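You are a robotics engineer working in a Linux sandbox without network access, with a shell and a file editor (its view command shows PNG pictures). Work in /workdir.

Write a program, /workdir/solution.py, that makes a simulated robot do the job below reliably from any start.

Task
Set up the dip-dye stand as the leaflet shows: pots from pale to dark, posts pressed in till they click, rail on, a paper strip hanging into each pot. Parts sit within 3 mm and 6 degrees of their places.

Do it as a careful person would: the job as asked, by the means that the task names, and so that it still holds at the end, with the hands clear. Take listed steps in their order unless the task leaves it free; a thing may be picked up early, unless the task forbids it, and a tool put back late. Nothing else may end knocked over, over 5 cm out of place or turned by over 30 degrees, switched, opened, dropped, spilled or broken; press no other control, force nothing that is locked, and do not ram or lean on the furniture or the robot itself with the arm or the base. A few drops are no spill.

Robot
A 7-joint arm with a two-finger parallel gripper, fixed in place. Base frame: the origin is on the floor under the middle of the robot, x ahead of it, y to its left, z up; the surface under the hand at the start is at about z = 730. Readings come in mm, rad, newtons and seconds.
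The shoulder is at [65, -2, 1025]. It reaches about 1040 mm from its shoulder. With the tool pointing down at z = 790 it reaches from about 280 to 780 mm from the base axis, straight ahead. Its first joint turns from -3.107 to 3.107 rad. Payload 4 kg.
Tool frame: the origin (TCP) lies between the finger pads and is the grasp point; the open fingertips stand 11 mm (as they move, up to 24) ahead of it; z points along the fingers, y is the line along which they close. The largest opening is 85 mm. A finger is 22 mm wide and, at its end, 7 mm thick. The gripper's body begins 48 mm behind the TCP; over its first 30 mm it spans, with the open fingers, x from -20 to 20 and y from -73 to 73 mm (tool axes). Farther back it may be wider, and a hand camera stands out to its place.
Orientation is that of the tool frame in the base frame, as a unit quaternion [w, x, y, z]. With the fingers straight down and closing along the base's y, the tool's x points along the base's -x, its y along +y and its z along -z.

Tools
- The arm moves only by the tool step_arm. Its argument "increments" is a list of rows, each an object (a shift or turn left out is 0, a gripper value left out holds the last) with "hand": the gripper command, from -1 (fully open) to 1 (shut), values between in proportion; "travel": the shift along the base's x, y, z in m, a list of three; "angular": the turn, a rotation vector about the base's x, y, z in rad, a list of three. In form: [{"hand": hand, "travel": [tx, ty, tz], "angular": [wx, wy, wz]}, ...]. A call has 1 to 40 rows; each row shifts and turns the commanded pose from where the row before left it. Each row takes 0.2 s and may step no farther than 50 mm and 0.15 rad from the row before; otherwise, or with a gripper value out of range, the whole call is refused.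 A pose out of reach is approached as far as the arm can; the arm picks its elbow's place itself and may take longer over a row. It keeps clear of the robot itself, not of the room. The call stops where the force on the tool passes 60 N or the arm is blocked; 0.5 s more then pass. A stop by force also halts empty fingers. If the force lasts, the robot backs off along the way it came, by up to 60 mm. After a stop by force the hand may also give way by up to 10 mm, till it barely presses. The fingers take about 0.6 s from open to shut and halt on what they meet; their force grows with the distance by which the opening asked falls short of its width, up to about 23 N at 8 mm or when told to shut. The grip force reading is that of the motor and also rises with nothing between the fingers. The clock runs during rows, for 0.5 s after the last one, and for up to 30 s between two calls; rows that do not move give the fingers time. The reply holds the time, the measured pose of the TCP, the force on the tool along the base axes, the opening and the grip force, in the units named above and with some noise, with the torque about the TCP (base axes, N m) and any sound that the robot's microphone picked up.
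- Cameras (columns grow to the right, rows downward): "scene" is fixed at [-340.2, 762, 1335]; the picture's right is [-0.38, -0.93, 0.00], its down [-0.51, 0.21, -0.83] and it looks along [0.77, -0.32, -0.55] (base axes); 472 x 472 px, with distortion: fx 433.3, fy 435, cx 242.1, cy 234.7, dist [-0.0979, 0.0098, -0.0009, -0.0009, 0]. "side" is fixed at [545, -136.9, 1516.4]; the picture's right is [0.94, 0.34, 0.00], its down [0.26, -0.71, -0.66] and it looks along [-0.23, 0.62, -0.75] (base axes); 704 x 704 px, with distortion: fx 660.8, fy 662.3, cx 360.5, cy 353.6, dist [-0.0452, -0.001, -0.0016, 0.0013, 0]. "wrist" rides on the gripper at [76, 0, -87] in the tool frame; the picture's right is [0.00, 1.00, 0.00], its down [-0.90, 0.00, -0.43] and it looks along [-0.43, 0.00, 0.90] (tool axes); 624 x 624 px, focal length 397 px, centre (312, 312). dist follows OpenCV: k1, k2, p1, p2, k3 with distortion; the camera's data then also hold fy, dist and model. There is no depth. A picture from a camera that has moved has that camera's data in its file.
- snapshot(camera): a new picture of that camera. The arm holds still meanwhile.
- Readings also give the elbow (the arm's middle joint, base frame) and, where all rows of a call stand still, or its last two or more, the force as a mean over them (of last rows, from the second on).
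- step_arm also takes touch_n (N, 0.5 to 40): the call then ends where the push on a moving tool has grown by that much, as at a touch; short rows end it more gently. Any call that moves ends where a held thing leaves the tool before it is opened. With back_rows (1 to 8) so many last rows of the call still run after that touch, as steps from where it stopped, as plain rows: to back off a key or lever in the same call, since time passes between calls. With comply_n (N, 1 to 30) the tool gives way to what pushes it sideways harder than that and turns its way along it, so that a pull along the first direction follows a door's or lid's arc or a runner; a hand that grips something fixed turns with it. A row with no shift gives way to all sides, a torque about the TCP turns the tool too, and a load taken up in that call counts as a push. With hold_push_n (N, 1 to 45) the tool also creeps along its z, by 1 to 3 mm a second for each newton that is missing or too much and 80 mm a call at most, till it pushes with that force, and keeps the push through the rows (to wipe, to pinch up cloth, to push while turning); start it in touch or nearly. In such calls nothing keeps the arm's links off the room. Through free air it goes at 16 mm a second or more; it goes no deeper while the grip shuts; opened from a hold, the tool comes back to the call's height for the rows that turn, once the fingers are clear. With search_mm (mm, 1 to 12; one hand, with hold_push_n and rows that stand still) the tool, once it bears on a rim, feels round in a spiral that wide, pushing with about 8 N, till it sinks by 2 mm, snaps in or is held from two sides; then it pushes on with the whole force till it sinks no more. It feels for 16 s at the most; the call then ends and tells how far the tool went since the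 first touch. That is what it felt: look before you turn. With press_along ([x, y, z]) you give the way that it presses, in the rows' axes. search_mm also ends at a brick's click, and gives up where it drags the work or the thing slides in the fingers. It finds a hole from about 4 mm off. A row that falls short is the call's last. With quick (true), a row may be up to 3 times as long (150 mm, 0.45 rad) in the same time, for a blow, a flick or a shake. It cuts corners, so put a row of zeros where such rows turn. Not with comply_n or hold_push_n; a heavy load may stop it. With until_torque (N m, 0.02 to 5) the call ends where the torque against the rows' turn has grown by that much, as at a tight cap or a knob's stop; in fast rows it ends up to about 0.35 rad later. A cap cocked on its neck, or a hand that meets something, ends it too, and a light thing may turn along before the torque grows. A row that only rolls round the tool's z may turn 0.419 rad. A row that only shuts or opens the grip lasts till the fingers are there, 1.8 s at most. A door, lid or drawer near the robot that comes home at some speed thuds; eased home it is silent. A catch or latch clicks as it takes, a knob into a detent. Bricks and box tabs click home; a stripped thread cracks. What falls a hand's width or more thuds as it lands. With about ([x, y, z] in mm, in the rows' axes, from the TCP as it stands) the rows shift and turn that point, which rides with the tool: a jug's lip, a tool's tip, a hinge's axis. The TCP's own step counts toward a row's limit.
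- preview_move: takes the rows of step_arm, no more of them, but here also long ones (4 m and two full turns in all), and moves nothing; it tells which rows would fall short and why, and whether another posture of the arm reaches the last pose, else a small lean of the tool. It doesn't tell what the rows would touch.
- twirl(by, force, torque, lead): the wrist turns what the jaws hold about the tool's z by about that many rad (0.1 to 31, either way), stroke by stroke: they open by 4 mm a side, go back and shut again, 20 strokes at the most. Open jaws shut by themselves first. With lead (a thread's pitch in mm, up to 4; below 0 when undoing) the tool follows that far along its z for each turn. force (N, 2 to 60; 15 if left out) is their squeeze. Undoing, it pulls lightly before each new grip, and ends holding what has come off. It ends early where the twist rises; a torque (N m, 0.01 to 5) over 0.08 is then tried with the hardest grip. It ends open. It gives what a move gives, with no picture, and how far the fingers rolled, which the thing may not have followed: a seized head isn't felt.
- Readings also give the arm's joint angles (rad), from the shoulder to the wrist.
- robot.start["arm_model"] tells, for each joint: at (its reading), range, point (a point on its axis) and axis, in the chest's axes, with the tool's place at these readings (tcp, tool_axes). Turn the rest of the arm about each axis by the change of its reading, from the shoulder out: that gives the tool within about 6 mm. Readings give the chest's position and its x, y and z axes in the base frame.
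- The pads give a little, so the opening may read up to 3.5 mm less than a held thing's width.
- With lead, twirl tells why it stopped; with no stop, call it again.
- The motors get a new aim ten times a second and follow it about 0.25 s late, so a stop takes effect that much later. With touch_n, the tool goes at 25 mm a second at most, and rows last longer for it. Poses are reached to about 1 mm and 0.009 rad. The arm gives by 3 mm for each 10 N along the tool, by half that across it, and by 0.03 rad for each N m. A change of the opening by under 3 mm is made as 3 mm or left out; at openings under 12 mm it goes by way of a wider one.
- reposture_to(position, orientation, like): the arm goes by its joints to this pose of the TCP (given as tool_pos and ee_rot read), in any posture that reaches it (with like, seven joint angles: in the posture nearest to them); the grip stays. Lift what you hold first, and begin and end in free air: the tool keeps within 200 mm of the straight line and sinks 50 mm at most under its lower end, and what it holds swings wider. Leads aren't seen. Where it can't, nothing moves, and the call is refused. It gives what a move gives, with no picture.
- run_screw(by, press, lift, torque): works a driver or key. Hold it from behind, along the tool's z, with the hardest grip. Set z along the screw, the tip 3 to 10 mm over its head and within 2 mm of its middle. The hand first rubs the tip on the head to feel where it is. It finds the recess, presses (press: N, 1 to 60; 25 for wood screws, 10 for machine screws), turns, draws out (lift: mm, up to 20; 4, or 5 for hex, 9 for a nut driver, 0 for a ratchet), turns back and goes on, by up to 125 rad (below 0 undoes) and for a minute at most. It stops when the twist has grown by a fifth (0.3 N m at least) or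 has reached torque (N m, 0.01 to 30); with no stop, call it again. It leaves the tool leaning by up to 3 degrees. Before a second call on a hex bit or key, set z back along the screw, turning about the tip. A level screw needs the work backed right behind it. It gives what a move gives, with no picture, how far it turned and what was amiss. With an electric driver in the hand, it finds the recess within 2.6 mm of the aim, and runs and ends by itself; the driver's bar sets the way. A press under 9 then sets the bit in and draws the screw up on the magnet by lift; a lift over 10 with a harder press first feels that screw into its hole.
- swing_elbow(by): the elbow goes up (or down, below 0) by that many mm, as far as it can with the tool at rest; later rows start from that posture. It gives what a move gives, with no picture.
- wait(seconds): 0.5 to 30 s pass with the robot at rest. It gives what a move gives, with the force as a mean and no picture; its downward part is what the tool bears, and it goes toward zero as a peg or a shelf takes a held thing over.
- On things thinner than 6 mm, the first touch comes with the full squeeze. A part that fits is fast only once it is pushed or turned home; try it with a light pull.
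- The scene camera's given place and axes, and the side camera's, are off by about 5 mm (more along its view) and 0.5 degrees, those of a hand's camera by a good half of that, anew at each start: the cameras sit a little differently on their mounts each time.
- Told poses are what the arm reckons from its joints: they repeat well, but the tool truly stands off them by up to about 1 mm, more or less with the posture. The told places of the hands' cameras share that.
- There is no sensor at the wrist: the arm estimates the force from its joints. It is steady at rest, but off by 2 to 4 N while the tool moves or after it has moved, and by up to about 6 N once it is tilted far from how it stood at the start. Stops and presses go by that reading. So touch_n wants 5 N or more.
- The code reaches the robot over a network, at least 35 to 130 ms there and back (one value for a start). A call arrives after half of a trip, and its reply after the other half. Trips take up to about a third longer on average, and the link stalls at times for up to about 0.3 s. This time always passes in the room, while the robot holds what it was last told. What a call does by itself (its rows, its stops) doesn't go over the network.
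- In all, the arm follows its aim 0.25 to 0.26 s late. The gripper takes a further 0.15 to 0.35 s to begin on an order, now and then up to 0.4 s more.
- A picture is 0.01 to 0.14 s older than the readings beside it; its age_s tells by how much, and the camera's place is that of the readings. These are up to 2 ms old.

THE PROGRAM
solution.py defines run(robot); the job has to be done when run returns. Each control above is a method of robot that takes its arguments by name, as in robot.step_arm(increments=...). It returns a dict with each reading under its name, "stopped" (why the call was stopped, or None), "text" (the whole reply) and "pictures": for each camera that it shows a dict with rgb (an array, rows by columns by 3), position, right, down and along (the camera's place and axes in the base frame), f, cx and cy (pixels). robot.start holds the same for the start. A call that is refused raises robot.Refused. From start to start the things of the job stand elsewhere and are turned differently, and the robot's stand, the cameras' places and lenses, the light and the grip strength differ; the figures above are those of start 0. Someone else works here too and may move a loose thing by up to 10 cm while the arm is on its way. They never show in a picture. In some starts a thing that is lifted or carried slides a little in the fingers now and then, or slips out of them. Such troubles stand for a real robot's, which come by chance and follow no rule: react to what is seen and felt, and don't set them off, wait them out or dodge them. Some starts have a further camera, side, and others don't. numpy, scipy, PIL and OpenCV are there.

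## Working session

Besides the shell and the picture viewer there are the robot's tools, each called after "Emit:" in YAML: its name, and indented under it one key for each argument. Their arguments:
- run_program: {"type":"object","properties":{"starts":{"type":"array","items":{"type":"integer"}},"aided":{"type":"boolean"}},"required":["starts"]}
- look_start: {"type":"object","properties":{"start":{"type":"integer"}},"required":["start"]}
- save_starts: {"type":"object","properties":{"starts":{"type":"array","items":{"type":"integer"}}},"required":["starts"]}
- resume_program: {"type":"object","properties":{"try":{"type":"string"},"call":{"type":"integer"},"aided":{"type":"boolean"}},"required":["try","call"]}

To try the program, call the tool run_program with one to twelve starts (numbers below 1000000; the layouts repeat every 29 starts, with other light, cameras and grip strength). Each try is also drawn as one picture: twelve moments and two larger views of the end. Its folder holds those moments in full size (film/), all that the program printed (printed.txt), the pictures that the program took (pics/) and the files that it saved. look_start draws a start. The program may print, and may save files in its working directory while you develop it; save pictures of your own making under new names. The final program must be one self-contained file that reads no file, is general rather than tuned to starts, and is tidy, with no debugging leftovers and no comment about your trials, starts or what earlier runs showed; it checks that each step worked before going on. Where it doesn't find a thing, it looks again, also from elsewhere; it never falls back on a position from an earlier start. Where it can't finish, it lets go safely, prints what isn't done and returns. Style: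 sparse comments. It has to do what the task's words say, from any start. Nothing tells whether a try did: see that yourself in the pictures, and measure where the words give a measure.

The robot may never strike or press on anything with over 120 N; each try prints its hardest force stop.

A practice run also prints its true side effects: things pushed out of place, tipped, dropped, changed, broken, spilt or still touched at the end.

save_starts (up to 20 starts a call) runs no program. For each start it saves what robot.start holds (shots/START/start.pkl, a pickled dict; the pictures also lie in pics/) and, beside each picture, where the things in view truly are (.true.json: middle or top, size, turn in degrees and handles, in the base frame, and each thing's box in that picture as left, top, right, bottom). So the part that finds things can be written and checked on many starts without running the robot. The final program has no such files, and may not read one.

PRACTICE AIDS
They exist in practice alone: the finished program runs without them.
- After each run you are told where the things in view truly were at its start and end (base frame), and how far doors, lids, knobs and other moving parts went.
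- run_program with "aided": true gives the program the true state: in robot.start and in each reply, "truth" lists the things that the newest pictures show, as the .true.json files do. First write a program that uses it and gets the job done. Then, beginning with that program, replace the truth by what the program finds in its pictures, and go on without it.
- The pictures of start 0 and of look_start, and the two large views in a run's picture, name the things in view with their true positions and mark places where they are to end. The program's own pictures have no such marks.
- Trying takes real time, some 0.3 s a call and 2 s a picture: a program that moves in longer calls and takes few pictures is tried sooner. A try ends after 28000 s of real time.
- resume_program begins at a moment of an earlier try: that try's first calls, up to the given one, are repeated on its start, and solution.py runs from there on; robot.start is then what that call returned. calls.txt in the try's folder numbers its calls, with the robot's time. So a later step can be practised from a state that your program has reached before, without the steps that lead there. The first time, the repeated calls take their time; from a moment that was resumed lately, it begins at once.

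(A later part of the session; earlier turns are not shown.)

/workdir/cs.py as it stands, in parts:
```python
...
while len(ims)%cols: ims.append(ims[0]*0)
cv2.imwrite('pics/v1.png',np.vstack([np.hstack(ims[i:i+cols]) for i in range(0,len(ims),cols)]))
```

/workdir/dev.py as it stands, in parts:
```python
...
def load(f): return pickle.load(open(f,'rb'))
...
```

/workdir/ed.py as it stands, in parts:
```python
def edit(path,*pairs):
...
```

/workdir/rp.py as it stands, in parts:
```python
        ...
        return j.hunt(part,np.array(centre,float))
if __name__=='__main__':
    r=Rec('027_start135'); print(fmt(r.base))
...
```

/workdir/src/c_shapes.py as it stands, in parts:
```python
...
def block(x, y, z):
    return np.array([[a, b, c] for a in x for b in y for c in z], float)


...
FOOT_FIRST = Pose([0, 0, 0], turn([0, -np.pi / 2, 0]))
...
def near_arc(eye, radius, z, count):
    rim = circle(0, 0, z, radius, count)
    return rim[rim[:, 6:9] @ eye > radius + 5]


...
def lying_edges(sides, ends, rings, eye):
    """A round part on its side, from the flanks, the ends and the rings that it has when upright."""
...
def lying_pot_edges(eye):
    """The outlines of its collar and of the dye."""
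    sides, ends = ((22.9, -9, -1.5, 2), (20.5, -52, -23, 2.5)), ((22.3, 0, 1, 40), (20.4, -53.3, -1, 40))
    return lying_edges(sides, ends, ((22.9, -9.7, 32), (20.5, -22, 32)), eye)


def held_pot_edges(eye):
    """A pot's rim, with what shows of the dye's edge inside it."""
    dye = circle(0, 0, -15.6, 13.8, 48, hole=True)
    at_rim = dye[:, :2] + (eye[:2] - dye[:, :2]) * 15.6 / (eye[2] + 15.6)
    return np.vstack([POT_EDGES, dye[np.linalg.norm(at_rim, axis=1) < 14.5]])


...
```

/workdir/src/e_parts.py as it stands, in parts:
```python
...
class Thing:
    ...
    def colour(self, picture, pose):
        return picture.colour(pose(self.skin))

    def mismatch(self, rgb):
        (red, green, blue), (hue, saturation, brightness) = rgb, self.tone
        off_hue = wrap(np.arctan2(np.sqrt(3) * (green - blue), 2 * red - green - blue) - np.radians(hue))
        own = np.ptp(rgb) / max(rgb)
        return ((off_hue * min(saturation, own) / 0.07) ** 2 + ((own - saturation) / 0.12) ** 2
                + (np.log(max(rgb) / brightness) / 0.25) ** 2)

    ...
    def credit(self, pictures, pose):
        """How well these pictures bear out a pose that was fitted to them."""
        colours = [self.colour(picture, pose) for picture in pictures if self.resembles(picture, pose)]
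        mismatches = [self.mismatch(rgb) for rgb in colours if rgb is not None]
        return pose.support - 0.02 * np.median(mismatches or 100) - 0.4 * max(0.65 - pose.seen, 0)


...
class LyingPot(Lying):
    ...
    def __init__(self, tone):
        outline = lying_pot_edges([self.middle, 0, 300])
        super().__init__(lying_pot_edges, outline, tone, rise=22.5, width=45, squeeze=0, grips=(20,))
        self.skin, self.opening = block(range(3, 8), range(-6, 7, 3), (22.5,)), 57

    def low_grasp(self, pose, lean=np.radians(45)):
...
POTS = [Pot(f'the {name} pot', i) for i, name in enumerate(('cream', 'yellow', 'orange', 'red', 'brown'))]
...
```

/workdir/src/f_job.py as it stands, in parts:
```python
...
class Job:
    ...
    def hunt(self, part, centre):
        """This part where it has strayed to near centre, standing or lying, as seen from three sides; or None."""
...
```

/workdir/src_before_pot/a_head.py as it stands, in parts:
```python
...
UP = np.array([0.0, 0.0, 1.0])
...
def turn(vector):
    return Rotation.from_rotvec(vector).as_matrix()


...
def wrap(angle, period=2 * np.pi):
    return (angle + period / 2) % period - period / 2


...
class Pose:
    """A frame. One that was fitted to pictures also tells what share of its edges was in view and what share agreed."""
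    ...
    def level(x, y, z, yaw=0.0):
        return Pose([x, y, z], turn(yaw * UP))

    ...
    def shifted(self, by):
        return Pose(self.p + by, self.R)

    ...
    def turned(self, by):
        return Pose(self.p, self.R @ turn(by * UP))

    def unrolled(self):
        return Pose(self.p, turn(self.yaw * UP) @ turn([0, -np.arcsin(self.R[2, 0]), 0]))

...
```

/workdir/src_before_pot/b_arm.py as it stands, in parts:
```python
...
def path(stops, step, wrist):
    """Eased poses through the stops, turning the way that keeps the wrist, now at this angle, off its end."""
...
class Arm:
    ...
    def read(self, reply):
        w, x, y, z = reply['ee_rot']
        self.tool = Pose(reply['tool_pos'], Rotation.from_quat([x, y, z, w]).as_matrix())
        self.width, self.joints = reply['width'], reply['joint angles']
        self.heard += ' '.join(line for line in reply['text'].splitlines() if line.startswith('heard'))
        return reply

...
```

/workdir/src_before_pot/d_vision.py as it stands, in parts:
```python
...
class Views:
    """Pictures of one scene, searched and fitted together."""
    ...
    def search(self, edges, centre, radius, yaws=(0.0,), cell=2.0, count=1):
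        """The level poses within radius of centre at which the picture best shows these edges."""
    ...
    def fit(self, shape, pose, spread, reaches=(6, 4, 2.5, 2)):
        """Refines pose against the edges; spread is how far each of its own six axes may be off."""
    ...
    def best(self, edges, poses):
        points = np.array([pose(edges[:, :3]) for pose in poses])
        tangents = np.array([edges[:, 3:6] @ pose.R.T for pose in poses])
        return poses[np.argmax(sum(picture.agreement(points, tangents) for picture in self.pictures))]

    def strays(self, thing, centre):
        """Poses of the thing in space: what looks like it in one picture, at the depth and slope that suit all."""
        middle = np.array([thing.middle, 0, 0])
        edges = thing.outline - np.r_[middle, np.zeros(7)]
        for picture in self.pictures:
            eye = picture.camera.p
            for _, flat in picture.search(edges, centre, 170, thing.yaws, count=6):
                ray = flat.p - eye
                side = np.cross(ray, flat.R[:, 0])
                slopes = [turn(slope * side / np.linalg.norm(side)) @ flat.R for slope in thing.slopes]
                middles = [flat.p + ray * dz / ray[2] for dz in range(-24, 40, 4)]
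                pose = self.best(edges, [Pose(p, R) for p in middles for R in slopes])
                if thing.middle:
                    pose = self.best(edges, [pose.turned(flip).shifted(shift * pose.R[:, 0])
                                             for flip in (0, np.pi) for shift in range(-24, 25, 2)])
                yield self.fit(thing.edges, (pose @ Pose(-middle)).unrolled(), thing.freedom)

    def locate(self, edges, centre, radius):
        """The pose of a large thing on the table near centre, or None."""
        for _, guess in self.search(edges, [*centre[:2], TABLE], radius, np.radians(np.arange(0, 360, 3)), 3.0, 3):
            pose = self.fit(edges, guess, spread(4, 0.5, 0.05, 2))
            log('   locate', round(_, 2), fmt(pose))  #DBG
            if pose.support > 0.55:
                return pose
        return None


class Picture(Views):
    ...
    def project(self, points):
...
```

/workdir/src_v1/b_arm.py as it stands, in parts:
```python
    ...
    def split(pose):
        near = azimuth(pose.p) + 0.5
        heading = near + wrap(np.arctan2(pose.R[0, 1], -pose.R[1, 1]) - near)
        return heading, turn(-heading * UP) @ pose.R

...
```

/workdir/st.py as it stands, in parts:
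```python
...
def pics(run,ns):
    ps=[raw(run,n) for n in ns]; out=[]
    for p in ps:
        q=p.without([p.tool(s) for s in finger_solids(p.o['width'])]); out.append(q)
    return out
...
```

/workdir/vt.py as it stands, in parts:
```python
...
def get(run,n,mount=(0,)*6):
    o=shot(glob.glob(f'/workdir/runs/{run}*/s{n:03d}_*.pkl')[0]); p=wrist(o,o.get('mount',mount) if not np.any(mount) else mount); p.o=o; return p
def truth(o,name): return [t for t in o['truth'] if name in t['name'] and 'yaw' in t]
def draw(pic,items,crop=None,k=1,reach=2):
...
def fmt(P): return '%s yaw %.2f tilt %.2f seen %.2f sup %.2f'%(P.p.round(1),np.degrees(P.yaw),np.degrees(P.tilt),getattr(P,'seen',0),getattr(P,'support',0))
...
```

Emit:
run_program:
  starts: [91,92,93,94,95]
  aided: true

```text
start 91: the program ran to its end; ended at 244 s after 115 calls; force stops 0; side effects: none; picture: runs/030_start91/film.png
truly, at the start (base frame, mm): dip stand base middle [344.0, 406.0, 743.0], turned -50.0 degrees; cream dye pot middle [211.0, 681.0, 762.0], turned -38.0 degrees; yellow dye pot middle [54.0, 628.0, 762.0], turned -38.0 degrees; orange dye pot middle [124.0, 572.0, 762.0], turned -38.0 degrees; red dye pot middle [141.0, 737.0, 762.0], turned -38.0 degrees; brown dye pot middle [133.0, 655.0, 762.0], turned -38.0 degrees; slotted rail middle [416.0, 490.0, 736.0], turned -42.0 degrees; paper strip middle [538.0, 135.0, 796.0], turned -45.0 degrees; paper strip middle [568.0, 165.0, 796.0], turned -45.0 degrees; paper strip middle [598.0, 194.0, 796.0], turned -45.0 degrees; paper strip middle [627.0, 224.0, 796.0], turned -45.0 degrees; paper strip middle [657.0, 254.0, 796.0], turned -45.0 degrees; rail post middle [507.0, 235.0, 799.0], turned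 -45.0 degrees; rail post middle [556.0, 285.0, 799.0], turned -45.0 degrees
truly, at the end (base frame, mm): dip stand base middle [344.0, 406.0, 743.0], turned -50.0 degrees; cream dye pot middle [272.0, 626.0, 758.0], turned -60.0 degrees; yellow dye pot middle [137.0, 483.0, 753.0], turned -54.0 degrees; orange dye pot middle [331.0, 289.0, 753.0], turned -106.0 degrees; red dye pot middle [409.0, 329.0, 779.0], turned -24.0 degrees; brown dye pot middle [217.0, 381.0, 753.0], turned -70.0 degrees; slotted rail middle [416.0, 490.0, 736.0], turned -42.0 degrees; paper strip middle [538.0, 135.0, 796.0], turned -45.0 degrees; paper strip middle [568.0, 165.0, 796.0], turned -45.0 degrees; paper strip middle [598.0, 194.0, 796.0], turned -45.0 degrees; paper strip middle [627.0, 224.0, 796.0], turned -45.0 degrees; paper strip middle [657.0, 254.0, 796.0], turned -45.0 degrees; rail post middle [507.0, 235.0, 799.0], turned -45.0 degrees; rail post middle [556.0, 285.0, 799.0], turned -45.0 degrees; dye tray middle [133.0, 655.0, 736.0], turned -38.0 degrees

start 92: the program ran to its end; ended at 188 s after 101 calls; force stops 0; side effects: none; picture: runs/030_start92/film.png
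truly, at the start (base frame, mm): dip stand base middle [310.0, 512.0, 743.0], turned -37.0 degrees; cream dye pot middle [157.0, 777.0, 762.0], turned -52.0 degrees; yellow dye pot middle [-9.0, 761.0, 762.0], turned -52.0 degrees; orange dye pot middle [47.0, 690.0, 762.0], turned -52.0 degrees; red dye pot middle [101.0, 847.0, 762.0], turned -52.0 degrees; brown dye pot middle [74.0, 769.0, 762.0], turned -52.0 degrees; slotted rail middle [383.0, 609.0, 736.0], turned -39.0 degrees; paper strip middle [503.0, 241.0, 796.0], turned -45.0 degrees; paper strip middle [532.0, 271.0, 796.0], turned -45.0 degrees; paper strip middle [562.0, 301.0, 796.0], turned -45.0 degrees; paper strip middle [592.0, 330.0, 796.0], turned -45.0 degrees; paper strip middle [622.0, 360.0, 796.0], turned -45.0 degrees; rail post middle [472.0, 342.0, 799.0], turned -45.0 degrees; rail post middle [521.0, 391.0, 799.0], turned -45.0 degrees; strip holder middle [530.0, 332.0, 780.0], turned -45.0 degrees
truly, at the end (base frame, mm): dip stand base middle [310.0, 512.0, 743.0], turned -37.0 degrees; cream dye pot middle [292.0, 533.0, 779.0], turned -22.0 degrees; yellow dye pot middle [112.0, 528.0, 753.0], turned -54.0 degrees; orange dye pot middle [164.0, 685.0, 752.0], turned -41.0 degrees; red dye pot middle [279.0, 420.0, 753.0], turned -2.0 degrees; brown dye pot middle [367.0, 435.0, 778.0], turned -21.0 degrees; slotted rail middle [383.0, 609.0, 736.0], turned -39.0 degrees; paper strip middle [503.0, 241.0, 796.0], turned -45.0 degrees; paper strip middle [532.0, 271.0, 796.0], turned -45.0 degrees; paper strip middle [562.0, 301.0, 796.0], turned -45.0 degrees; paper strip middle [592.0, 330.0, 796.0], turned -45.0 degrees; paper strip middle [622.0, 360.0, 796.0], turned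 -45.0 degrees; rail post middle [472.0, 342.0, 799.0], turned -45.0 degrees; rail post middle [521.0, 391.0, 799.0], turned -45.0 degrees; dip stand leaflet middle [496.0, 766.0, 863.0], turned -48.0 degrees; strip holder middle [530.0, 332.0, 780.0], turned -45.0 degrees

start 93: the program ran to its end; ended at 230 s after 106 calls; force stops 0; side effects: none; picture: runs/030_start93/film.png
truly, at the start (base frame, mm): dip stand base middle [334.0, 405.0, 743.0], turned -29.0 degrees; cream dye pot middle [196.0, 673.0, 762.0], turned -48.0 degrees; yellow dye pot middle [32.0, 647.0, 762.0], turned -48.0 degrees; orange dye pot middle [92.0, 580.0, 762.0], turned -48.0 degrees; red dye pot middle [136.0, 740.0, 762.0], turned -48.0 degrees; brown dye pot middle [114.0, 660.0, 762.0], turned -48.0 degrees; slotted rail middle [432.0, 502.0, 736.0], turned -43.0 degrees; paper strip middle [535.0, 130.0, 796.0], turned -50.0 degrees; paper strip middle [567.0, 157.0, 796.0], turned -50.0 degrees; paper strip middle [599.0, 185.0, 796.0], turned -50.0 degrees; paper strip middle [631.0, 212.0, 796.0], turned -50.0 degrees; paper strip middle [663.0, 239.0, 796.0], turned -50.0 degrees; rail post middle [512.0, 233.0, 799.0], turned -50.0 degrees; rail post middle [565.0, 278.0, 799.0], turned -50.0 degrees; strip holder middle [570.0, 219.0, 780.0], turned -50.0 degrees
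truly, at the end (base frame, mm): dip stand base middle [334.0, 405.0, 743.0], turned -29.0 degrees; cream dye pot middle [317.0, 314.0, 753.0], turned 160.0 degrees; yellow dye pot middle [220.0, 339.0, 753.0], turned -78.0 degrees; orange dye pot middle [416.0, 347.0, 777.0], turned -95.0 degrees; red dye pot middle [153.0, 401.0, 753.0], turned -83.0 degrees; brown dye pot middle [229.0, 488.0, 778.0], turned 54.0 degrees; slotted rail middle [432.0, 502.0, 736.0], turned -43.0 degrees; paper strip middle [535.0, 130.0, 796.0], turned -50.0 degrees; paper strip middle [567.0, 157.0, 796.0], turned -50.0 degrees; paper strip middle [599.0, 185.0, 796.0], turned -50.0 degrees; paper strip middle [631.0, 212.0, 796.0], turned -50.0 degrees; paper strip middle [663.0, 239.0, 796.0], turned -50.0 degrees; rail post middle [512.0, 233.0, 799.0], turned -50.0 degrees; rail post middle [565.0, 278.0, 799.0], turned -50.0 degrees; dye tray middle [114.0, 660.0, 736.0], turned -48.0 degrees

start 94: the program ran to its end; ended at 198 s after 105 calls; force stops 0; side effects: none; picture: runs/030_start94/film.png
truly, at the start (base frame, mm): dip stand base middle [424.0, 404.0, 743.0], turned -41.0 degrees; cream dye pot middle [305.0, 639.0, 762.0], turned -46.0 degrees; yellow dye pot middle [142.0, 605.0, 762.0], turned -46.0 degrees; orange dye pot middle [205.0, 541.0, 762.0], turned -46.0 degrees; red dye pot middle [242.0, 703.0, 762.0], turned -46.0 degrees; brown dye pot middle [223.0, 622.0, 762.0], turned -46.0 degrees; slotted rail middle [536.0, 469.0, 736.0], turned -49.0 degrees; paper strip middle [642.0, 99.0, 796.0], turned -47.0 degrees; paper strip middle [672.0, 127.0, 796.0], turned -47.0 degrees; paper strip middle [703.0, 156.0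, 796.0], turned -47.0 degrees; paper strip middle [734.0, 184.0, 796.0], turned -47.0 degrees; paper strip middle [765.0, 213.0, 796.0], turned -47.0 degrees; rail post middle [614.0, 200.0, 799.0], turned -47.0 degrees; rail post middle [665.0, 248.0, 799.0], turned -47.0 degrees
truly, at the end (base frame, mm): dip stand base middle [424.0, 404.0, 743.0], turned -41.0 degrees; cream dye pot middle [326.0, 446.0, 777.0], turned 119.0 degrees; yellow dye pot middle [291.0, 376.0, 753.0], turned -176.0 degrees; orange dye pot middle [386.0, 306.0, 753.0], turned 7.0 degrees; red dye pot middle [501.0, 333.0, 775.0], turned -88.0 degrees; brown dye pot middle [277.0, 620.0, 756.0], turned -80.0 degrees; slotted rail middle [536.0, 469.0, 736.0], turned -49.0 degrees; paper strip middle [642.0, 99.0, 796.0], turned -47.0 degrees; paper strip middle [672.0, 127.0, 796.0], turned -47.0 degrees; paper strip middle [703.0, 156.0, 796.0], turned -47.0 degrees; paper strip middle [734.0, 184.0, 796.0], turned -47.0 degrees; paper strip middle [765.0, 213.0, 796.0], turned -47.0 degrees; rail post middle [614.0, 200.0, 799.0], turned -47.0 degrees; rail post middle [665.0, 248.0, 799.0], turned -47.0 degrees; dye tray middle [223.0, 622.0, 736.0], turned -46.0 degrees; orange t-shirt middle [175.0, 957.0, 766.0], its own corners (two of the hem, then the upper outer ends) [[234.0, 904.0, 735.0], [177.0, 950.0, 735.0], [210.0, 1062.0, 735.0], [159.0, 864.0, 735.0]], the middle of its top edge [132.0, 1033.0, 739.0], 21% lying open

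start 95: the program ran to its end; ended at 190 s after 105 calls; force stops 0; side effects: none; picture: runs/030_start95/film.png
truly, at the start (base frame, mm): dip stand base middle [336.0, 429.0, 743.0], turned -52.0 degrees; cream dye pot middle [227.0, 699.0, 762.0], turned -50.0 degrees; yellow dye pot middle [62.0, 678.0, 762.0], turned -50.0 degrees; orange dye pot middle [120.0, 609.0, 762.0], turned -50.0 degrees; red dye pot middle [169.0, 768.0, 762.0], turned -50.0 degrees; brown dye pot middle [144.0, 688.0, 762.0], turned -50.0 degrees; slotted rail middle [412.0, 518.0, 736.0], turned -46.0 degrees; paper strip middle [525.0, 131.0, 796.0], turned -54.0 degrees; paper strip middle [559.0, 156.0, 796.0], turned -54.0 degrees; paper strip middle [593.0, 181.0, 796.0], turned -54.0 degrees; paper strip middle [627.0, 206.0, 796.0], turned -54.0 degrees; paper strip middle [661.0, 231.0, 796.0], turned -54.0 degrees; rail post middle [510.0, 235.0, 799.0], turned -54.0 degrees; rail post middle [566.0, 277.0, 799.0], turned -54.0 degrees; dye tray middle [144.0, 688.0, 736.0], turned -50.0 degrees
truly, at the end (base frame, mm): dip stand base middle [336.0, 429.0, 743.0], turned -52.0 degrees; cream dye pot middle [246.0, 500.0, 778.0], turned 122.0 degrees; yellow dye pot middle [372.0, 376.0, 774.0], turned -9.0 degrees; orange dye pot middle [208.0, 437.0, 753.0], turned 153.0 degrees; red dye pot middle [336.0, 439.0, 774.0], turned -12.0 degrees; brown dye pot middle [308.0, 318.0, 753.0], turned -54.0 degrees; slotted rail middle [412.0, 518.0, 736.0], turned -46.0 degrees; paper strip middle [525.0, 131.0, 796.0], turned -54.0 degrees; paper strip middle [559.0, 156.0, 796.0], turned -54.0 degrees; paper strip middle [593.0, 181.0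, 796.0], turned -54.0 degrees; paper strip middle [627.0, 206.0, 796.0], turned -54.0 degrees; paper strip middle [661.0, 231.0, 796.0], turned -54.0 degrees; rail post middle [510.0, 235.0, 799.0], turned -54.0 degrees; rail post middle [566.0, 277.0, 799.0], turned -54.0 degrees; dye tray middle [144.0, 688.0, 736.0], turned -50.0 degrees; dip stand leaflet middle [530.0, 663.0, 863.0], turned -47.0 degrees
```

```bash
cd /workdir && cat > lp.py <<'E'
import glob,sys,time,pickle
from multiprocessing import Pool
from vt import *
exec(open('/workdir/src/b_arm.py').read()); exec(open('/workdir/src/f_job.py').read())
def log(*a): pass
def true_of(*a): return ''
cases=[]
for f in sorted(glob.glob('runs/029_*/log.txt')+glob.glob('runs/030_*/log.txt')):
    for l in open(f):
        if l.startswith('VIEWS'):
            _,i,n,x,y=l.split(); cases.append((f.split('/')[1],int(i),int(n),float(x),float(y)))
def one(c):
    run,i,n,x,y=c; pics=[get(run,n+k) for k in range(3)]; part=POTS[i]
    ts=[t for p in pics for t in truth(p.o,part.name[4:].replace(' pot',' dye'))]
    j=Job.__new__(Job); j.base=Pose(*pics[0].o['base']); j.holder=None; j.placed=set(); j.loose={}; j.tried=[]
    it=iter(pics); j.look_at=lambda *a: next(it)
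    t0=time.time(); b=j.hunt(part,np.array([x,y,800.])); t0=time.time()-t0
    if not ts: return f'{c[:3]} not in view; {b and fmt(b)}',None
    t=ts[-1]; w=part.ways[0]; V=Views(pics)
    T=max([V.fit(w.edges,Pose.level(*t['centre'],a)@Pose([-28,0,0]),w.freedom) for a in np.radians(range(0,360,15))],key=lambda f:f.support)
    e=b and np.linalg.norm(b([28,0,0] if b.way is w else [0,0,-28])-t['centre'])
    s='%s %d tilt %.0f moved %.0f off %.0f | true sup %.2f seen %.2f cred %.2f err %.1f | %s %.1fs'%(run[-2:],i,t['tilt'],np.linalg.norm(np.subtract(ts[0]['centre'],t['centre'])),np.hypot(t['centre'][0]-x,t['centre'][1]-y),T.support,T.seen,w.credit(pics,T),np.linalg.norm(T([28,0,0])-t['centre']),b and ('lying' if b.way is w else 'STAND')+' err %.1f sup %.2f'%(e,b.support),t0)
    return s,draw(pics[1],[(w.edges,T)],(np.array(t['centre']),110),2)
if __name__=='__main__':
    with Pool(4) as P: R=P.map(one,cases)
    for s,_ in R: print(s)
    ims=[i for _,i in R if i is not None]
    while len(ims)%8: ims.append(ims[0]*0)
    cv2.imwrite('pics/v1.png',np.vstack([np.hstack(ims[i:i+8]) for i in range(0,len(ims),8)]))
E
nproc; OMP_NUM_THREADS=1 python lp.py
```

```text
2
87 0 tilt 89 moved 0 off 48 | true sup 0.70 seen 1.00 cred 0.68 err 0.7 | lying err 0.6 sup 0.71 13.4s
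87 1 tilt 106 moved 0 off 30 | true sup 0.44 seen 1.00 cred 0.35 err 1.7 | lying err 2.0 sup 0.77 13.3s
87 2 tilt 91 moved 0 off 12 | true sup 0.77 seen 1.00 cred 0.60 err 0.4 | None 13.0s
88 0 tilt 90 moved 0 off 41 | true sup 0.86 seen 1.00 cred 0.84 err 1.7 | lying err 1.7 sup 0.83 12.2s
88 1 tilt 89 moved 0 off 33 | true sup 0.88 seen 1.00 cred 0.85 err 1.4 | lying err 1.4 sup 0.87 11.6s
88 2 tilt 89 moved 0 off 28 | true sup 0.61 seen 0.96 cred 0.59 err 1.3 | None 14.7s
88 3 tilt 106 moved 0 off 18 | true sup 0.53 seen 1.00 cred 0.50 err 0.7 | lying err 0.6 sup 0.68 13.4s
88 4 tilt 89 moved 0 off 21 | true sup 0.67 seen 0.98 cred 0.61 err 1.5 | lying err 1.5 sup 0.69 13.1s
91 0 tilt 0 moved 0 off 22 | true sup 0.32 seen 1.00 cred -0.01 err 4.9 | STAND err 1.6 sup 0.76 12.1s
91 1 tilt 89 moved 0 off 43 | true sup 0.86 seen 1.00 cred 0.84 err 0.9 | lying err 0.9 sup 0.86 10.4s
91 2 tilt 89 moved 0 off 49 | true sup 0.90 seen 1.00 cred 0.84 err 1.4 | lying err 1.4 sup 0.91 10.9s
91 3 tilt 89 moved 0 off 52 | true sup 0.75 seen 0.93 cred 0.69 err 1.0 | None 12.4s
91 4 tilt 89 moved 0 off 57 | true sup 0.63 seen 1.00 cred 0.54 err 2.5 | lying err 3.6 sup 0.78 12.0s
92 0 tilt 89 moved 0 off 50 | true sup 0.87 seen 0.82 cred 0.85 err 0.4 | lying err 1.3 sup 0.62 13.2s
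92 1 tilt 89 moved 0 off 21 | true sup 0.91 seen 1.00 cred 0.86 err 0.7 | lying err 0.7 sup 0.92 8.4s
92 2 tilt 90 moved 0 off 15 | true sup 0.89 seen 0.99 cred 0.86 err 0.9 | lying err 0.9 sup 0.89 12.6s
92 3 tilt 89 moved 0 off 25 | true sup 0.89 seen 1.00 cred 0.83 err 0.8 | lying err 0.8 sup 0.89 11.2s
92 4 tilt 89 moved 0 off 25 | true sup 0.79 seen 0.95 cred 0.71 err 0.7 | lying err 1.0 sup 0.77 14.7s
93 0 tilt 89 moved 0 off 38 | true sup 0.91 seen 1.00 cred 0.89 err 1.0 | lying err 1.0 sup 0.89 12.1s
93 1 tilt 89 moved 0 off 25 | true sup 0.98 seen 0.96 cred 0.92 err 1.4 | lying err 1.3 sup 0.98 11.6s
93 2 tilt 65 moved 0 off 26 | true sup 0.41 seen 1.00 cred 0.16 err 2.4 | None 13.4s
93 3 tilt 89 moved 0 off 45 | true sup 0.92 seen 0.97 cred 0.88 err 1.1 | lying err 1.1 sup 0.92 11.5s
93 4 tilt 89 moved 0 off 42 | true sup 0.73 seen 0.97 cred 0.67 err 0.9 | None 14.0s
94 0 tilt 91 moved 0 off 40 | true sup 0.86 seen 1.00 cred 0.86 err 1.7 | lying err 1.7 sup 0.86 13.3s
94 1 tilt 89 moved 0 off 43 | true sup 0.94 seen 0.93 cred 0.93 err 1.0 | lying err 1.0 sup 0.93 12.2s
94 2 tilt 89 moved 0 off 59 | true sup 0.73 seen 1.00 cred 0.72 err 1.0 | lying err 1.5 sup 0.85 8.7s
94 3 tilt 102 moved 0 off 20 | true sup 0.65 seen 1.00 cred 0.58 err 1.0 | None 11.3s
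94 4 tilt 90 moved 0 off 55 | true sup 0.77 seen 1.00 cred 0.73 err 1.7 | lying err 1.6 sup 0.76 9.9s
95 0 tilt 86 moved 0 off 71 | true sup 0.86 seen 0.85 cred 0.85 err 1.7 | None 10.7s
95 1 tilt 73 moved 0 off 59 | true sup 0.44 seen 0.94 cred 0.37 err 3.0 | None 8.4s
95 2 tilt 89 moved 0 off 39 | true sup 0.96 seen 0.96 cred 0.95 err 1.6 | lying err 1.6 sup 0.96 9.3s
95 3 tilt 74 moved 0 off 41 | true sup 0.43 seen 0.90 cred 0.41 err 2.3 | lying err 0.6 sup 0.78 10.7s
95 4 tilt 89 moved 0 off 29 | true sup 0.72 seen 1.00 cred 0.64 err 1.2 | None 8.6s
```

View /workdir/pics/v1.png

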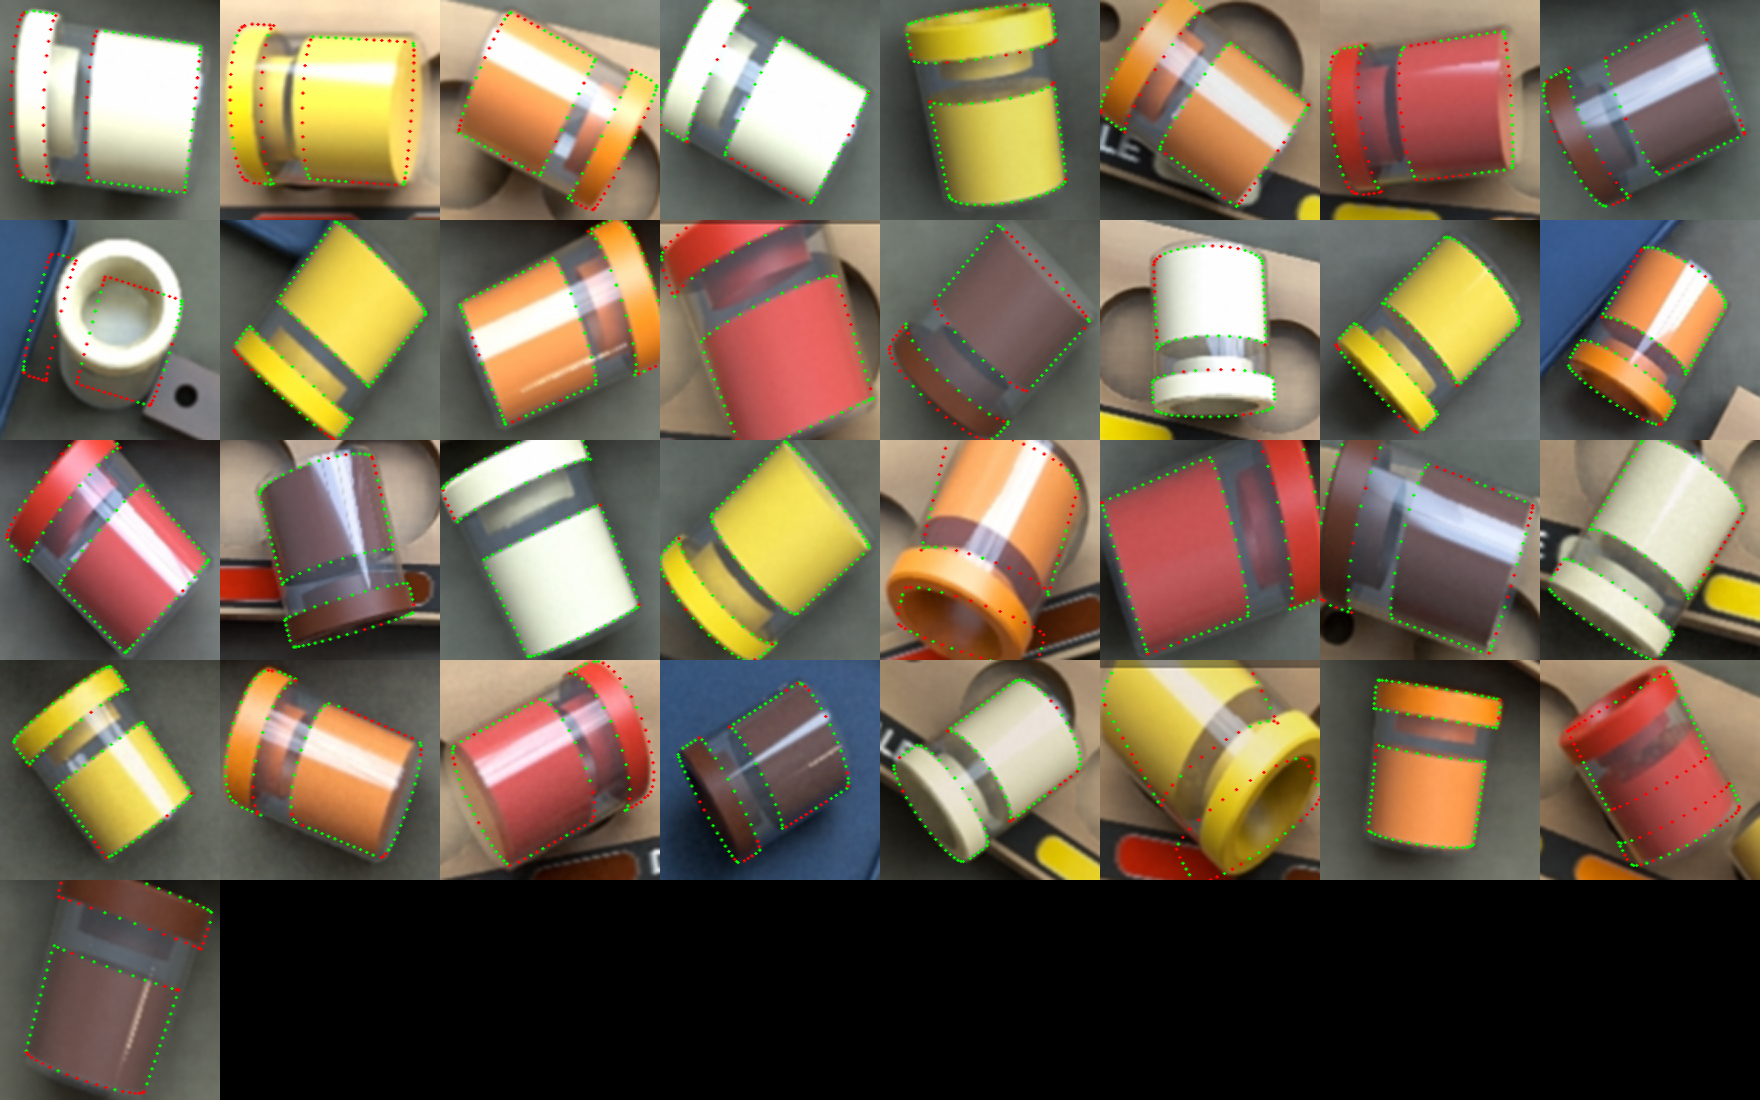

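```bash
cd /workdir && cat > /tmp/a.py <<'E'
import sys; sys.path.insert(0,'/workdir')
from lp import *
def two(c):
    run,i,n,x,y=c; pics=[get(run,n+k) for k in range(3)]; part=POTS[i]
    t=[t for p in pics for t in truth(p.o,part.name[4:].replace(' pot',' dye'))][-1]
    w=part.ways[0]; V=Views(pics); C=np.array(t['centre'])
    fits=[V.fit(w.edges,Pose(C,turn(a*UP)@turn([0,s,0]))@Pose([-28,0,0]),w.freedom) for a in np.radians(range(0,360,15)) for s in [np.radians(90-t['tilt'])]]
    T=max(fits,key=lambda f:f.support); T=V.fit(w.edges,T,w.freedom)
    s='%s %d tilt %d z %d sup %.2f cred %.2f yaw %d:'%(run[-2:],i,t['tilt'],C[2],T.support,w.credit(pics,T),np.degrees(T.yaw))
    edges=w.outline-np.r_[27,np.zeros(9)]
    for p in pics:
        F=p.search(edges,[x,y,765],170,w.yaws,count=6); d=[np.linalg.norm(p.project(f.p)-p.project(C)) for _,f in F]; k=int(np.argmin(d))
        s+=' [#%d %.0fpx dyaw %d]'%(k,d[k],np.degrees(wrap(F[k][1].yaw-T.yaw)))
    Q=[(np.linalg.norm(q([28,0,0])-C),q) for q in V.strays(w,[x,y,765])]
    s+=' | '+' '.join('%.0fmm/%d°/%.2f'%(d,np.degrees(wrap(q.yaw-T.yaw)),q.support) for d,q in Q if d<20)
    return s,T
if __name__=='__main__':
    with Pool(2) as P: R=P.map(two,cases)
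    for s,_ in R: print(s)
    pickle.dump([(T.p,T.R) for _,T in R],open('/workdir/lp_true.pkl','wb'))
E
OMP_NUM_THREADS=1 python /tmp/a.py
```

```text
87 0 tilt 89 z 753 sup 0.71 cred 0.69 yaw -30: [#0 4px dyaw 0] [#0 1px dyaw 0] [#0 1px dyaw 0] | 1mm/0°/0.70 1mm/0°/0.71 5mm/1°/0.37 1mm/0°/0.70
87 1 tilt 106 z 775 sup 0.77 cred 0.69 yaw -46: [#0 6px dyaw -178] [#1 4px dyaw 1] [#3 9px dyaw 171] | 2mm/0°/0.77 2mm/0°/0.76 16mm/-178°/0.46 2mm/-1°/0.48
87 2 tilt 91 z 777 sup 0.76 cred 0.58 yaw 123: [#4 5px dyaw -173] [#4 3px dyaw 176] [#1 7px dyaw -178] | 8mm/-8°/0.30 4mm/173°/0.40
88 0 tilt 90 z 752 sup 0.82 cred 0.80 yaw -59: [#0 4px dyaw 174] [#0 3px dyaw 0] [#0 3px dyaw 0] | 2mm/0°/0.82 2mm/0°/0.82 2mm/0°/0.83 2mm/0°/0.83
88 1 tilt 89 z 753 sup 0.86 cred 0.84 yaw -97: [#1 4px dyaw 2] [#1 4px dyaw 2] [#0 4px dyaw -2] | 1mm/0°/0.87 1mm/0°/0.86 8mm/-4°/0.43 1mm/0°/0.86
88 2 tilt 89 z 778 sup 0.61 cred 0.59 yaw -58: [#3 19px dyaw 98] [#3 11px dyaw 23] [#2 11px dyaw 148] | 19mm/-66°/0.35
88 3 tilt 106 z 775 sup 0.77 cred 0.74 yaw -30: [#0 6px dyaw 0] [#3 8px dyaw 175] [#4 8px dyaw -164] | 1mm/0°/0.68 5mm/-179°/0.40 7mm/-172°/0.34
88 4 tilt 89 z 753 sup 0.69 cred 0.62 yaw -23: [#0 4px dyaw 173] [#1 3px dyaw 178] [#2 2px dyaw -1] | 9mm/2°/0.42 1mm/0°/0.68 2mm/0°/0.69
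91 0 tilt 0 z 758 sup 0.66 cred 0.65 yaw -139: [#0 4px dyaw -50] [#0 5px dyaw 29] [#0 6px dyaw -55] | 19mm/129°/0.25
91 1 tilt 89 z 753 sup 0.86 cred 0.83 yaw 35: [#1 4px dyaw 4] [#0 3px dyaw 0] [#1 2px dyaw 0] | 1mm/0°/0.86 1mm/0°/0.86 1mm/0°/0.86
91 2 tilt 89 z 753 sup 0.91 cred 0.85 yaw 163: [#0 3px dyaw 1] [#0 4px dyaw -178] [#0 3px dyaw -178] | 1mm/0°/0.91 5mm/-169°/0.42 4mm/-5°/0.46 3mm/-170°/0.41
91 3 tilt 89 z 779 sup 0.72 cred 0.66 yaw -113: [#2 20px dyaw 103] [#2 33px dyaw -26] [#4 3px dyaw -171] | 14mm/97°/0.39 15mm/-163°/0.25
91 4 tilt 89 z 753 sup 0.64 cred 0.55 yaw 21: [#5 5px dyaw 168] [#2 2px dyaw 178] [#4 1px dyaw 178] | 5mm/-5°/0.33 4mm/-1°/0.78 2mm/0°/0.64
92 0 tilt 89 z 779 sup 0.87 cred 0.85 yaw 68: [#2 11px dyaw 86] [#3 20px dyaw 126] [#1 5px dyaw -168] | 10mm/2°/0.35 1mm/0°/0.62
92 1 tilt 89 z 753 sup 0.91 cred 0.86 yaw 38: [#1 1px dyaw 1] [#0 3px dyaw -3] [#1 1px dyaw 1] | 1mm/0°/0.91 1mm/0°/0.92 1mm/0°/0.91
92 2 tilt 90 z 752 sup 0.89 cred 0.86 yaw 49: [#0 3px dyaw -179] [#0 2px dyaw 0] [#1 2px dyaw -174] | 3mm/7°/0.47 1mm/0°/0.89 1mm/0°/0.88 4mm/-5°/0.40
92 3 tilt 89 z 753 sup 0.90 cred 0.84 yaw -75: [#0 3px dyaw -179] [#0 3px dyaw -179] [#0 2px dyaw 0] | 1mm/0°/0.88 4mm/-177°/0.33 1mm/0°/0.89
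92 4 tilt 89 z 778 sup 0.75 cred 0.68 yaw 69: [#2 1px dyaw -179] [#2 24px dyaw -74] [#2 22px dyaw -49] | 1mm/0°/0.77
93 0 tilt 89 z 753 sup 0.88 cred 0.86 yaw -110: [#0 2px dyaw 0] [#0 4px dyaw 0] [#0 3px dyaw -4] | 1mm/0°/0.89 1mm/0°/0.88 2mm/179°/0.36 1mm/0°/0.88
93 1 tilt 89 z 753 sup 0.98 cred 0.91 yaw 14: [#1 7px dyaw -179] [#0 2px dyaw 0] [#1 3px dyaw -179] | 9mm/0°/0.40 1mm/0°/0.98 1mm/0°/0.97 19mm/14°/0.36
93 2 tilt 65 z 777 sup 0.85 cred 0.48 yaw 18: [#0 9px dyaw 176] [#2 49px dyaw 86] [#3 70px dyaw 21] | 13mm/1°/0.47
93 3 tilt 89 z 753 sup 0.92 cred 0.89 yaw -171: [#1 2px dyaw 1] [#0 3px dyaw 176] [#0 2px dyaw 176] | 1mm/0°/0.92 1mm/0°/0.92 11mm/-177°/0.41 6mm/-175°/0.43
93 4 tilt 89 z 778 sup 0.72 cred 0.66 yaw -35: [#4 7px dyaw 0] [#4 41px dyaw -34] [#5 6px dyaw -169] | 5mm/4°/0.39 19mm/5°/0.31
94 0 tilt 91 z 777 sup 0.86 cred 0.85 yaw 30: [#2 1px dyaw 0] [#1 24px dyaw -95] [#4 1px dyaw 0] | 2mm/0°/0.85 2mm/0°/0.86
94 1 tilt 89 z 753 sup 0.94 cred 0.93 yaw -88: [#4 96px dyaw -56] [#0 2px dyaw -1] [#0 3px dyaw -1] | 1mm/0°/0.93 1mm/0°/0.93
94 2 tilt 89 z 753 sup 0.72 cred 0.71 yaw -72: [#0 3px dyaw 2] [#0 4px dyaw 177] [#0 4px dyaw -2] | 1mm/0°/0.85 13mm/12°/0.44 8mm/176°/0.41 1mm/0°/0.85
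94 3 tilt 102 z 775 sup 0.68 cred 0.61 yaw 157: [#1 9px dyaw 167] [#3 12px dyaw 157] [#3 8px dyaw 7] | 12mm/164°/0.49 8mm/152°/0.38 3mm/1°/0.64
94 4 tilt 90 z 756 sup 0.76 cred 0.73 yaw 9: [#0 1px dyaw 0] [#2 3px dyaw 5] [#0 3px dyaw -179] | 2mm/0°/0.76 2mm/0°/0.76 2mm/0°/0.76 2mm/0°/0.75
95 0 tilt 86 z 778 sup 0.87 cred 0.86 yaw 16: [#5 1px dyaw -171] [#2 3px dyaw -171] [#4 21px dyaw -86] | 19mm/-175°/0.37 19mm/-79°/0.33
95 1 tilt 73 z 774 sup 0.76 cred 0.54 yaw 95: [#3 40px dyaw 34] [#3 4px dyaw 179] [#2 6px dyaw 179] | 1mm/0°/0.76 13mm/177°/0.38
95 2 tilt 89 z 753 sup 0.95 cred 0.94 yaw -120: [#5 2px dyaw 0] [#0 2px dyaw 0] [#0 4px dyaw -4] | 2mm/0°/0.96 2mm/0°/0.95 2mm/0°/0.95
95 3 tilt 74 z 774 sup 0.77 cred 0.73 yaw -84: [#5 2px dyaw 4] [#4 5px dyaw 179] [#3 8px dyaw 169] | 1mm/0°/0.78 1mm/0°/0.78 12mm/0°/0.44
95 4 tilt 89 z 753 sup 0.72 cred 0.64 yaw -143: [#5 87px dyaw 153] [#2 4px dyaw 178] [#4 119px dyaw 143] | 3mm/0°/0.43
```

```bash
cd /workdir && cat > /tmp/a.py <<'E'
import sys; sys.path.insert(0,'/workdir')
from lp import *
TT=[Pose(*t) for t in pickle.load(open('/workdir/lp_true.pkl','rb'))]
D=[(Views([get(c[0],c[2]+k) for k in range(3)]),T,c) for c,T in zip(cases,TT) if T.tilt<0.8]
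def mk(rc,hc,rd,zd,zf,rt,rf):
    return lambda eye: lying_edges(((rc,1-hc,-1.5,2),(rd,zf+1.3,zd-1,2.5)),((rt,0,1,40),(rf,zf,-1,40)),((rc,-hc,32),(rd,zd,32)),eye)
P=dict(rc=22.9,hc=9.7,rd=20.5,zd=-22,zf=-53.3,rt=22.3,rf=20.4)
fr=POTS[0].ways[0].freedom
def score(P,upd=False):
    F=[V.fit(mk(**P),T,fr,(4,2.5,2)) for V,T,_ in D]
    if upd: D[:]=[(V,f,c) for (V,_,c),f in zip(D,F)]
    return np.mean([f.support for f in F])
for it in range(2):
    for k in P:
        res=[(round(score({**P,k:P[k]+d}),3),round(P[k]+d,2)) for d in (np.array([-.8,-.4,0,.4,.8])/(1+it))]
        P[k]=max(res)[1]; score(P,True); print(k,[(float(a),float(b)) for a,b in res],flush=True)
print(P,[round(float(T.support),2) for _,T,_ in D])
pickle.dump([(c,T.p,T.R) for _,T,c in D],open('/workdir/lp_true2.pkl','wb'))
a=np.radians(np.arange(-50,51,10))
for name,skin in dict(collar=np.array([[x,22.9*np.sin(t),22.9*np.cos(t)] for x in (3,5,7) for t in a]),dye=np.array([[x,20.5*np.sin(t),20.5*np.cos(t)] for x in (28,38,48) for t in a])).items():
    print(name,[(c[1],round(float(np.median([POTS[c[1]].mismatch(r) for r in [p.colour(T(skin)) for p in V.pictures] if r is not None])),1)) for V,T,c in D])
E
OMP_NUM_THREADS=1 python /tmp/a.py
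```

```text
rc [(0.777, 22.1), (0.799, 22.5), (0.807, 22.9), (0.793, 23.3), (0.762, 23.7)]
hc [(0.804, 8.9), (0.814, 9.3), (0.808, 9.7), (0.766, 10.1), (0.722, 10.5)]
rd [(0.758, 19.7), (0.823, 20.1), (0.814, 20.5), (0.772, 20.9), (0.77, 21.3)]
zd [(0.754, -22.8), (0.8, -22.4), (0.821, -22.0), (0.817, -21.6), (0.779, -21.2)]
zf [(0.752, -54.1), (0.794, -53.7), (0.821, -53.3), (0.841, -52.9), (0.827, -52.5)]
rt [(0.841, 21.5), (0.846, 21.9), (0.839, 22.3), (0.821, 22.7), (0.8, 23.1)]
rf [(0.835, 19.6), (0.849, 20.0), (0.845, 20.4), (0.836, 20.8), (0.82, 21.2)]
rc [(0.849, 22.5), (0.849, 22.7), (0.848, 22.9), (0.841, 23.1), (0.828, 23.3)]
hc [(0.843, 8.9), (0.854, 9.1), (0.85, 9.3), (0.846, 9.5), (0.834, 9.7)]
rd [(0.797, 19.7), (0.832, 19.9), (0.852, 20.1), (0.849, 20.3), (0.836, 20.5)]
zd [(0.805, -22.4), (0.834, -22.2), (0.852, -22.0), (0.854, -21.8), (0.85, -21.6)]
zf [(0.841, -53.3), (0.852, -53.1), (0.852, -52.9), (0.846, -52.7), (0.834, -52.5)]
rt [(0.843, 21.5), (0.851, 21.7), (0.853, 21.9), (0.853, 22.1), (0.854, 22.3)]
rf [(0.846, 19.6), (0.851, 19.8), (0.855, 20.0), (0.853, 20.2), (0.848, 20.4)]
{'rc': np.float64(22.7), 'hc': np.float64(9.1), 'rd': np.float64(20.1), 'zd': np.float64(-21.8), 'zf': np.float64(-52.9), 'rt': np.float64(22.3), 'rf': np.float64(20.0)} [0.73, 0.75, 0.82, 0.89, 0.89, 0.66, 0.8, 0.82, 0.93, 0.92, 0.8, 0.7, 0.93, 0.96, 0.93, 0.93, 0.85, 0.87, 0.97, 0.87, 0.93, 0.77, 0.89, 0.98, 0.92, 0.79, 0.83, 0.86, 0.77, 0.95, 0.87, 0.8]
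collar [(0, 1.0), (1, 4.5), (2, 7.4), (0, 0.7), (1, 1.1), (2, 1.2), (3, 1.2), (4, 3.2), (1, 0.8), (2, 2.8), (3, 3.2), (4, 5.0), (0, 1.0), (1, 0.8), (2, 0.6), (3, 2.5), (4, 4.3), (0, 0.9), (1, 3.2), (2, 4.8), (3, 1.3), (4, 3.5), (0, 0.1), (1, 0.3), (2, 0.7), (3, 2.5), (4, 2.5), (0, 0.4), (1, 5.9), (2, 0.4), (3, 1.9), (4, 5.0)]
dye [(0, 1.0), (1, 5.8), (2, 7.4), (0, 0.6), (1, 3.4), (2, 5.2), (3, 3.0), (4, 4.8), (1, 2.0), (2, 4.2), (3, 3.0), (4, 3.1), (0, 1.0), (1, 2.9), (2, 3.1), (3, 3.7), (4, 4.2), (0, 0.5), (1, 4.1), (2, 5.4), (3, 1.9), (4, 4.7), (0, 0.0), (1, 2.8), (2, 2.6), (3, 3.1), (4, 1.9), (0, 0.3), (1, 3.4), (2, 2.1), (3, 1.6), (4, 1.7)]
```

```bash
cd /workdir && python - <<'E'
from ed import edit
edit('c_shapes.py',(('    sides, ends = ((22.9','def held_pot_edges'),'''    sides, ends = ((22.8, -8, -1.5, 2), (20.1, -52, -23, 2.5)), ((22.2, 0, 1, 40), (20, -52.9, -1, 40))
    return lying_edges(sides, ends, ((22.8, -9.1, 32), (20.1, -21.9, 32)), eye)


'''))
edit('e_parts.py',("        self.skin, self.opening = block(range(3, 8), range(-6, 7, 3), (22.5,)), 57\n",
"        self.skin, self.opening = FOOT_FIRST(near_arc([45, 0, 0], 22.8, -5, 72)[:, :3]), 57\n"))
edit('d_vision.py',(("            for _, flat in picture.search(edges, centre, 170","    def locate"),'''            flats = [flat for _, flat in picture.search(edges, centre, 170, thing.yaws, count=6)]
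            for flat in flats + [flat.turned(np.pi) for flat in flats if thing.middle]:
                ray = flat.p - eye
                side = np.cross(ray, flat.R[:, 0])
                slopes = [turn(slope * side / np.linalg.norm(side)) @ flat.R for slope in thing.slopes]
                middles = [flat.p + ray * dz / ray[2] for dz in range(-24, 40, 4)]
                pose = self.best(edges, [Pose(p, R) for p in middles for R in slopes])
                if thing.middle:
                    pose = self.best(edges, [pose.turned(flip).shifted(shift * pose.R[:, 0])
                                             for flip in (0, np.pi) for shift in range(-24, 25, 2)])
                pose = self.fit(thing.edges, (pose @ Pose(-middle)).unrolled(), thing.freedom)
                yield self.fit(thing.edges, pose.unrolled(), thing.freedom) if 0.4 < pose.support < 0.75 else pose

'''))
E
cat > lp2.py <<'E'
from lp import *
def one(c):
    run,i,n,x,y=c; pics=[get(run,n+k) for k in range(3)]; part=POTS[i]
    t=[t for p in pics for t in truth(p.o,part.name[4:].replace(' pot',' dye'))][-1]
    j=Job.__new__(Job); j.base=Pose(*pics[0].o['base']); j.holder=None; j.placed=set(); j.loose={}; j.tried=[]
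    it=iter(pics); j.look_at=lambda *a: next(it)
    t0=time.time(); b=j.hunt(part,np.array([x,y,800.])); t0=time.time()-t0; w=part.ways[0]
    e=b and np.linalg.norm(b([28,0,0] if b.way is w else [0,0,-28])-t['centre'])
    return '%s/%d %s %.0fs'%(run[-2:],i,b and ('' if b.way is w else 'STAND')+'%.0fmm %.2f'%(e,b.way.credit(pics,b)),t0)
if __name__=='__main__':
    with Pool(2) as P: print(' | '.join(P.map(one,cases)))
E
python -c "
from vt import *
print(POTS[0].ways[0].skin.round(1)[[0,5,10,-1]], len(POTS[0].ways[0].skin))"; OMP_NUM_THREADS=1 python lp2.py
```

```text
[[ 5.   0.  22.8]
 [ 5.   9.6 20.7]
 [ 5.  17.5 14.7]
 [ 5.  -2.  22.7]] 21
87/0 1mm 0.72 8s | 87/1 2mm 0.64 11s | 87/2 0mm 0.65 9s | 88/0 2mm 0.89 8s | 88/1 1mm 0.90 8s | 88/2 None 8s | 88/3 0mm 0.78 10s | 88/4 1mm 0.75 9s | 91/0 STAND2mm 0.74 9s | 91/1 2mm 0.91 8s | 91/2 1mm 0.86 9s | 91/3 None 9s | 91/4 5mm 0.64 9s | 92/0 0mm 0.91 9s | 92/1 1mm 0.94 8s | 92/2 1mm 0.93 9s | 92/3 1mm 0.89 9s | 92/4 1mm 0.76 9s | 93/0 2mm 0.87 9s | 93/1 1mm 0.90 8s | 93/2 None 9s | 93/3 1mm 0.93 7s | 93/4 None 10s | 94/0 2mm 0.90 9s | 94/1 1mm 0.96 8s | 94/2 1mm 0.91 8s | 94/3 None 9s | 94/4 2mm 0.80 9s | 95/0 2mm 0.85 8s | 95/1 2mm 0.64 10s | 95/2 1mm 0.96 8s | 95/3 0mm 0.82 9s | 95/4 1mm 0.69 8s
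```

```bash
cd /workdir && sed -i 's/thing.yaws, count=6)/thing.yaws, count=12)/' src/d_vision.py && OMP_NUM_THREADS=1 python lp2.py;  sed -i 's/thing.yaws, count=12)/thing.yaws, count=6)/' src/d_vision.py
```

```text
87/0 1mm 0.72 13s | 87/1 2mm 0.64 14s | 87/2 0mm 0.65 12s | 88/0 2mm 0.89 11s | 88/1 1mm 0.90 11s | 88/2 None 13s | 88/3 0mm 0.78 12s | 88/4 1mm 0.75 12s | 91/0 STAND2mm 0.74 12s | 91/1 2mm 0.91 11s | 91/2 1mm 0.86 12s | 91/3 None 13s | 91/4 5mm 0.64 13s | 92/0 0mm 0.91 11s | 92/1 1mm 0.94 11s | 92/2 1mm 0.93 12s | 92/3 1mm 0.89 11s | 92/4 1mm 0.76 13s | 93/0 2mm 0.87 10s | 93/1 1mm 0.90 11s | 93/2 None 12s | 93/3 1mm 0.93 11s | 93/4 None 14s | 94/0 2mm 0.90 12s | 94/1 1mm 0.96 12s | 94/2 1mm 0.91 11s | 94/3 None 12s | 94/4 2mm 0.80 14s | 95/0 2mm 0.85 13s | 95/1 2mm 0.67 14s | 95/2 1mm 0.96 13s | 95/3 0mm 0.82 14s | 95/4 1mm 0.70 15s
```

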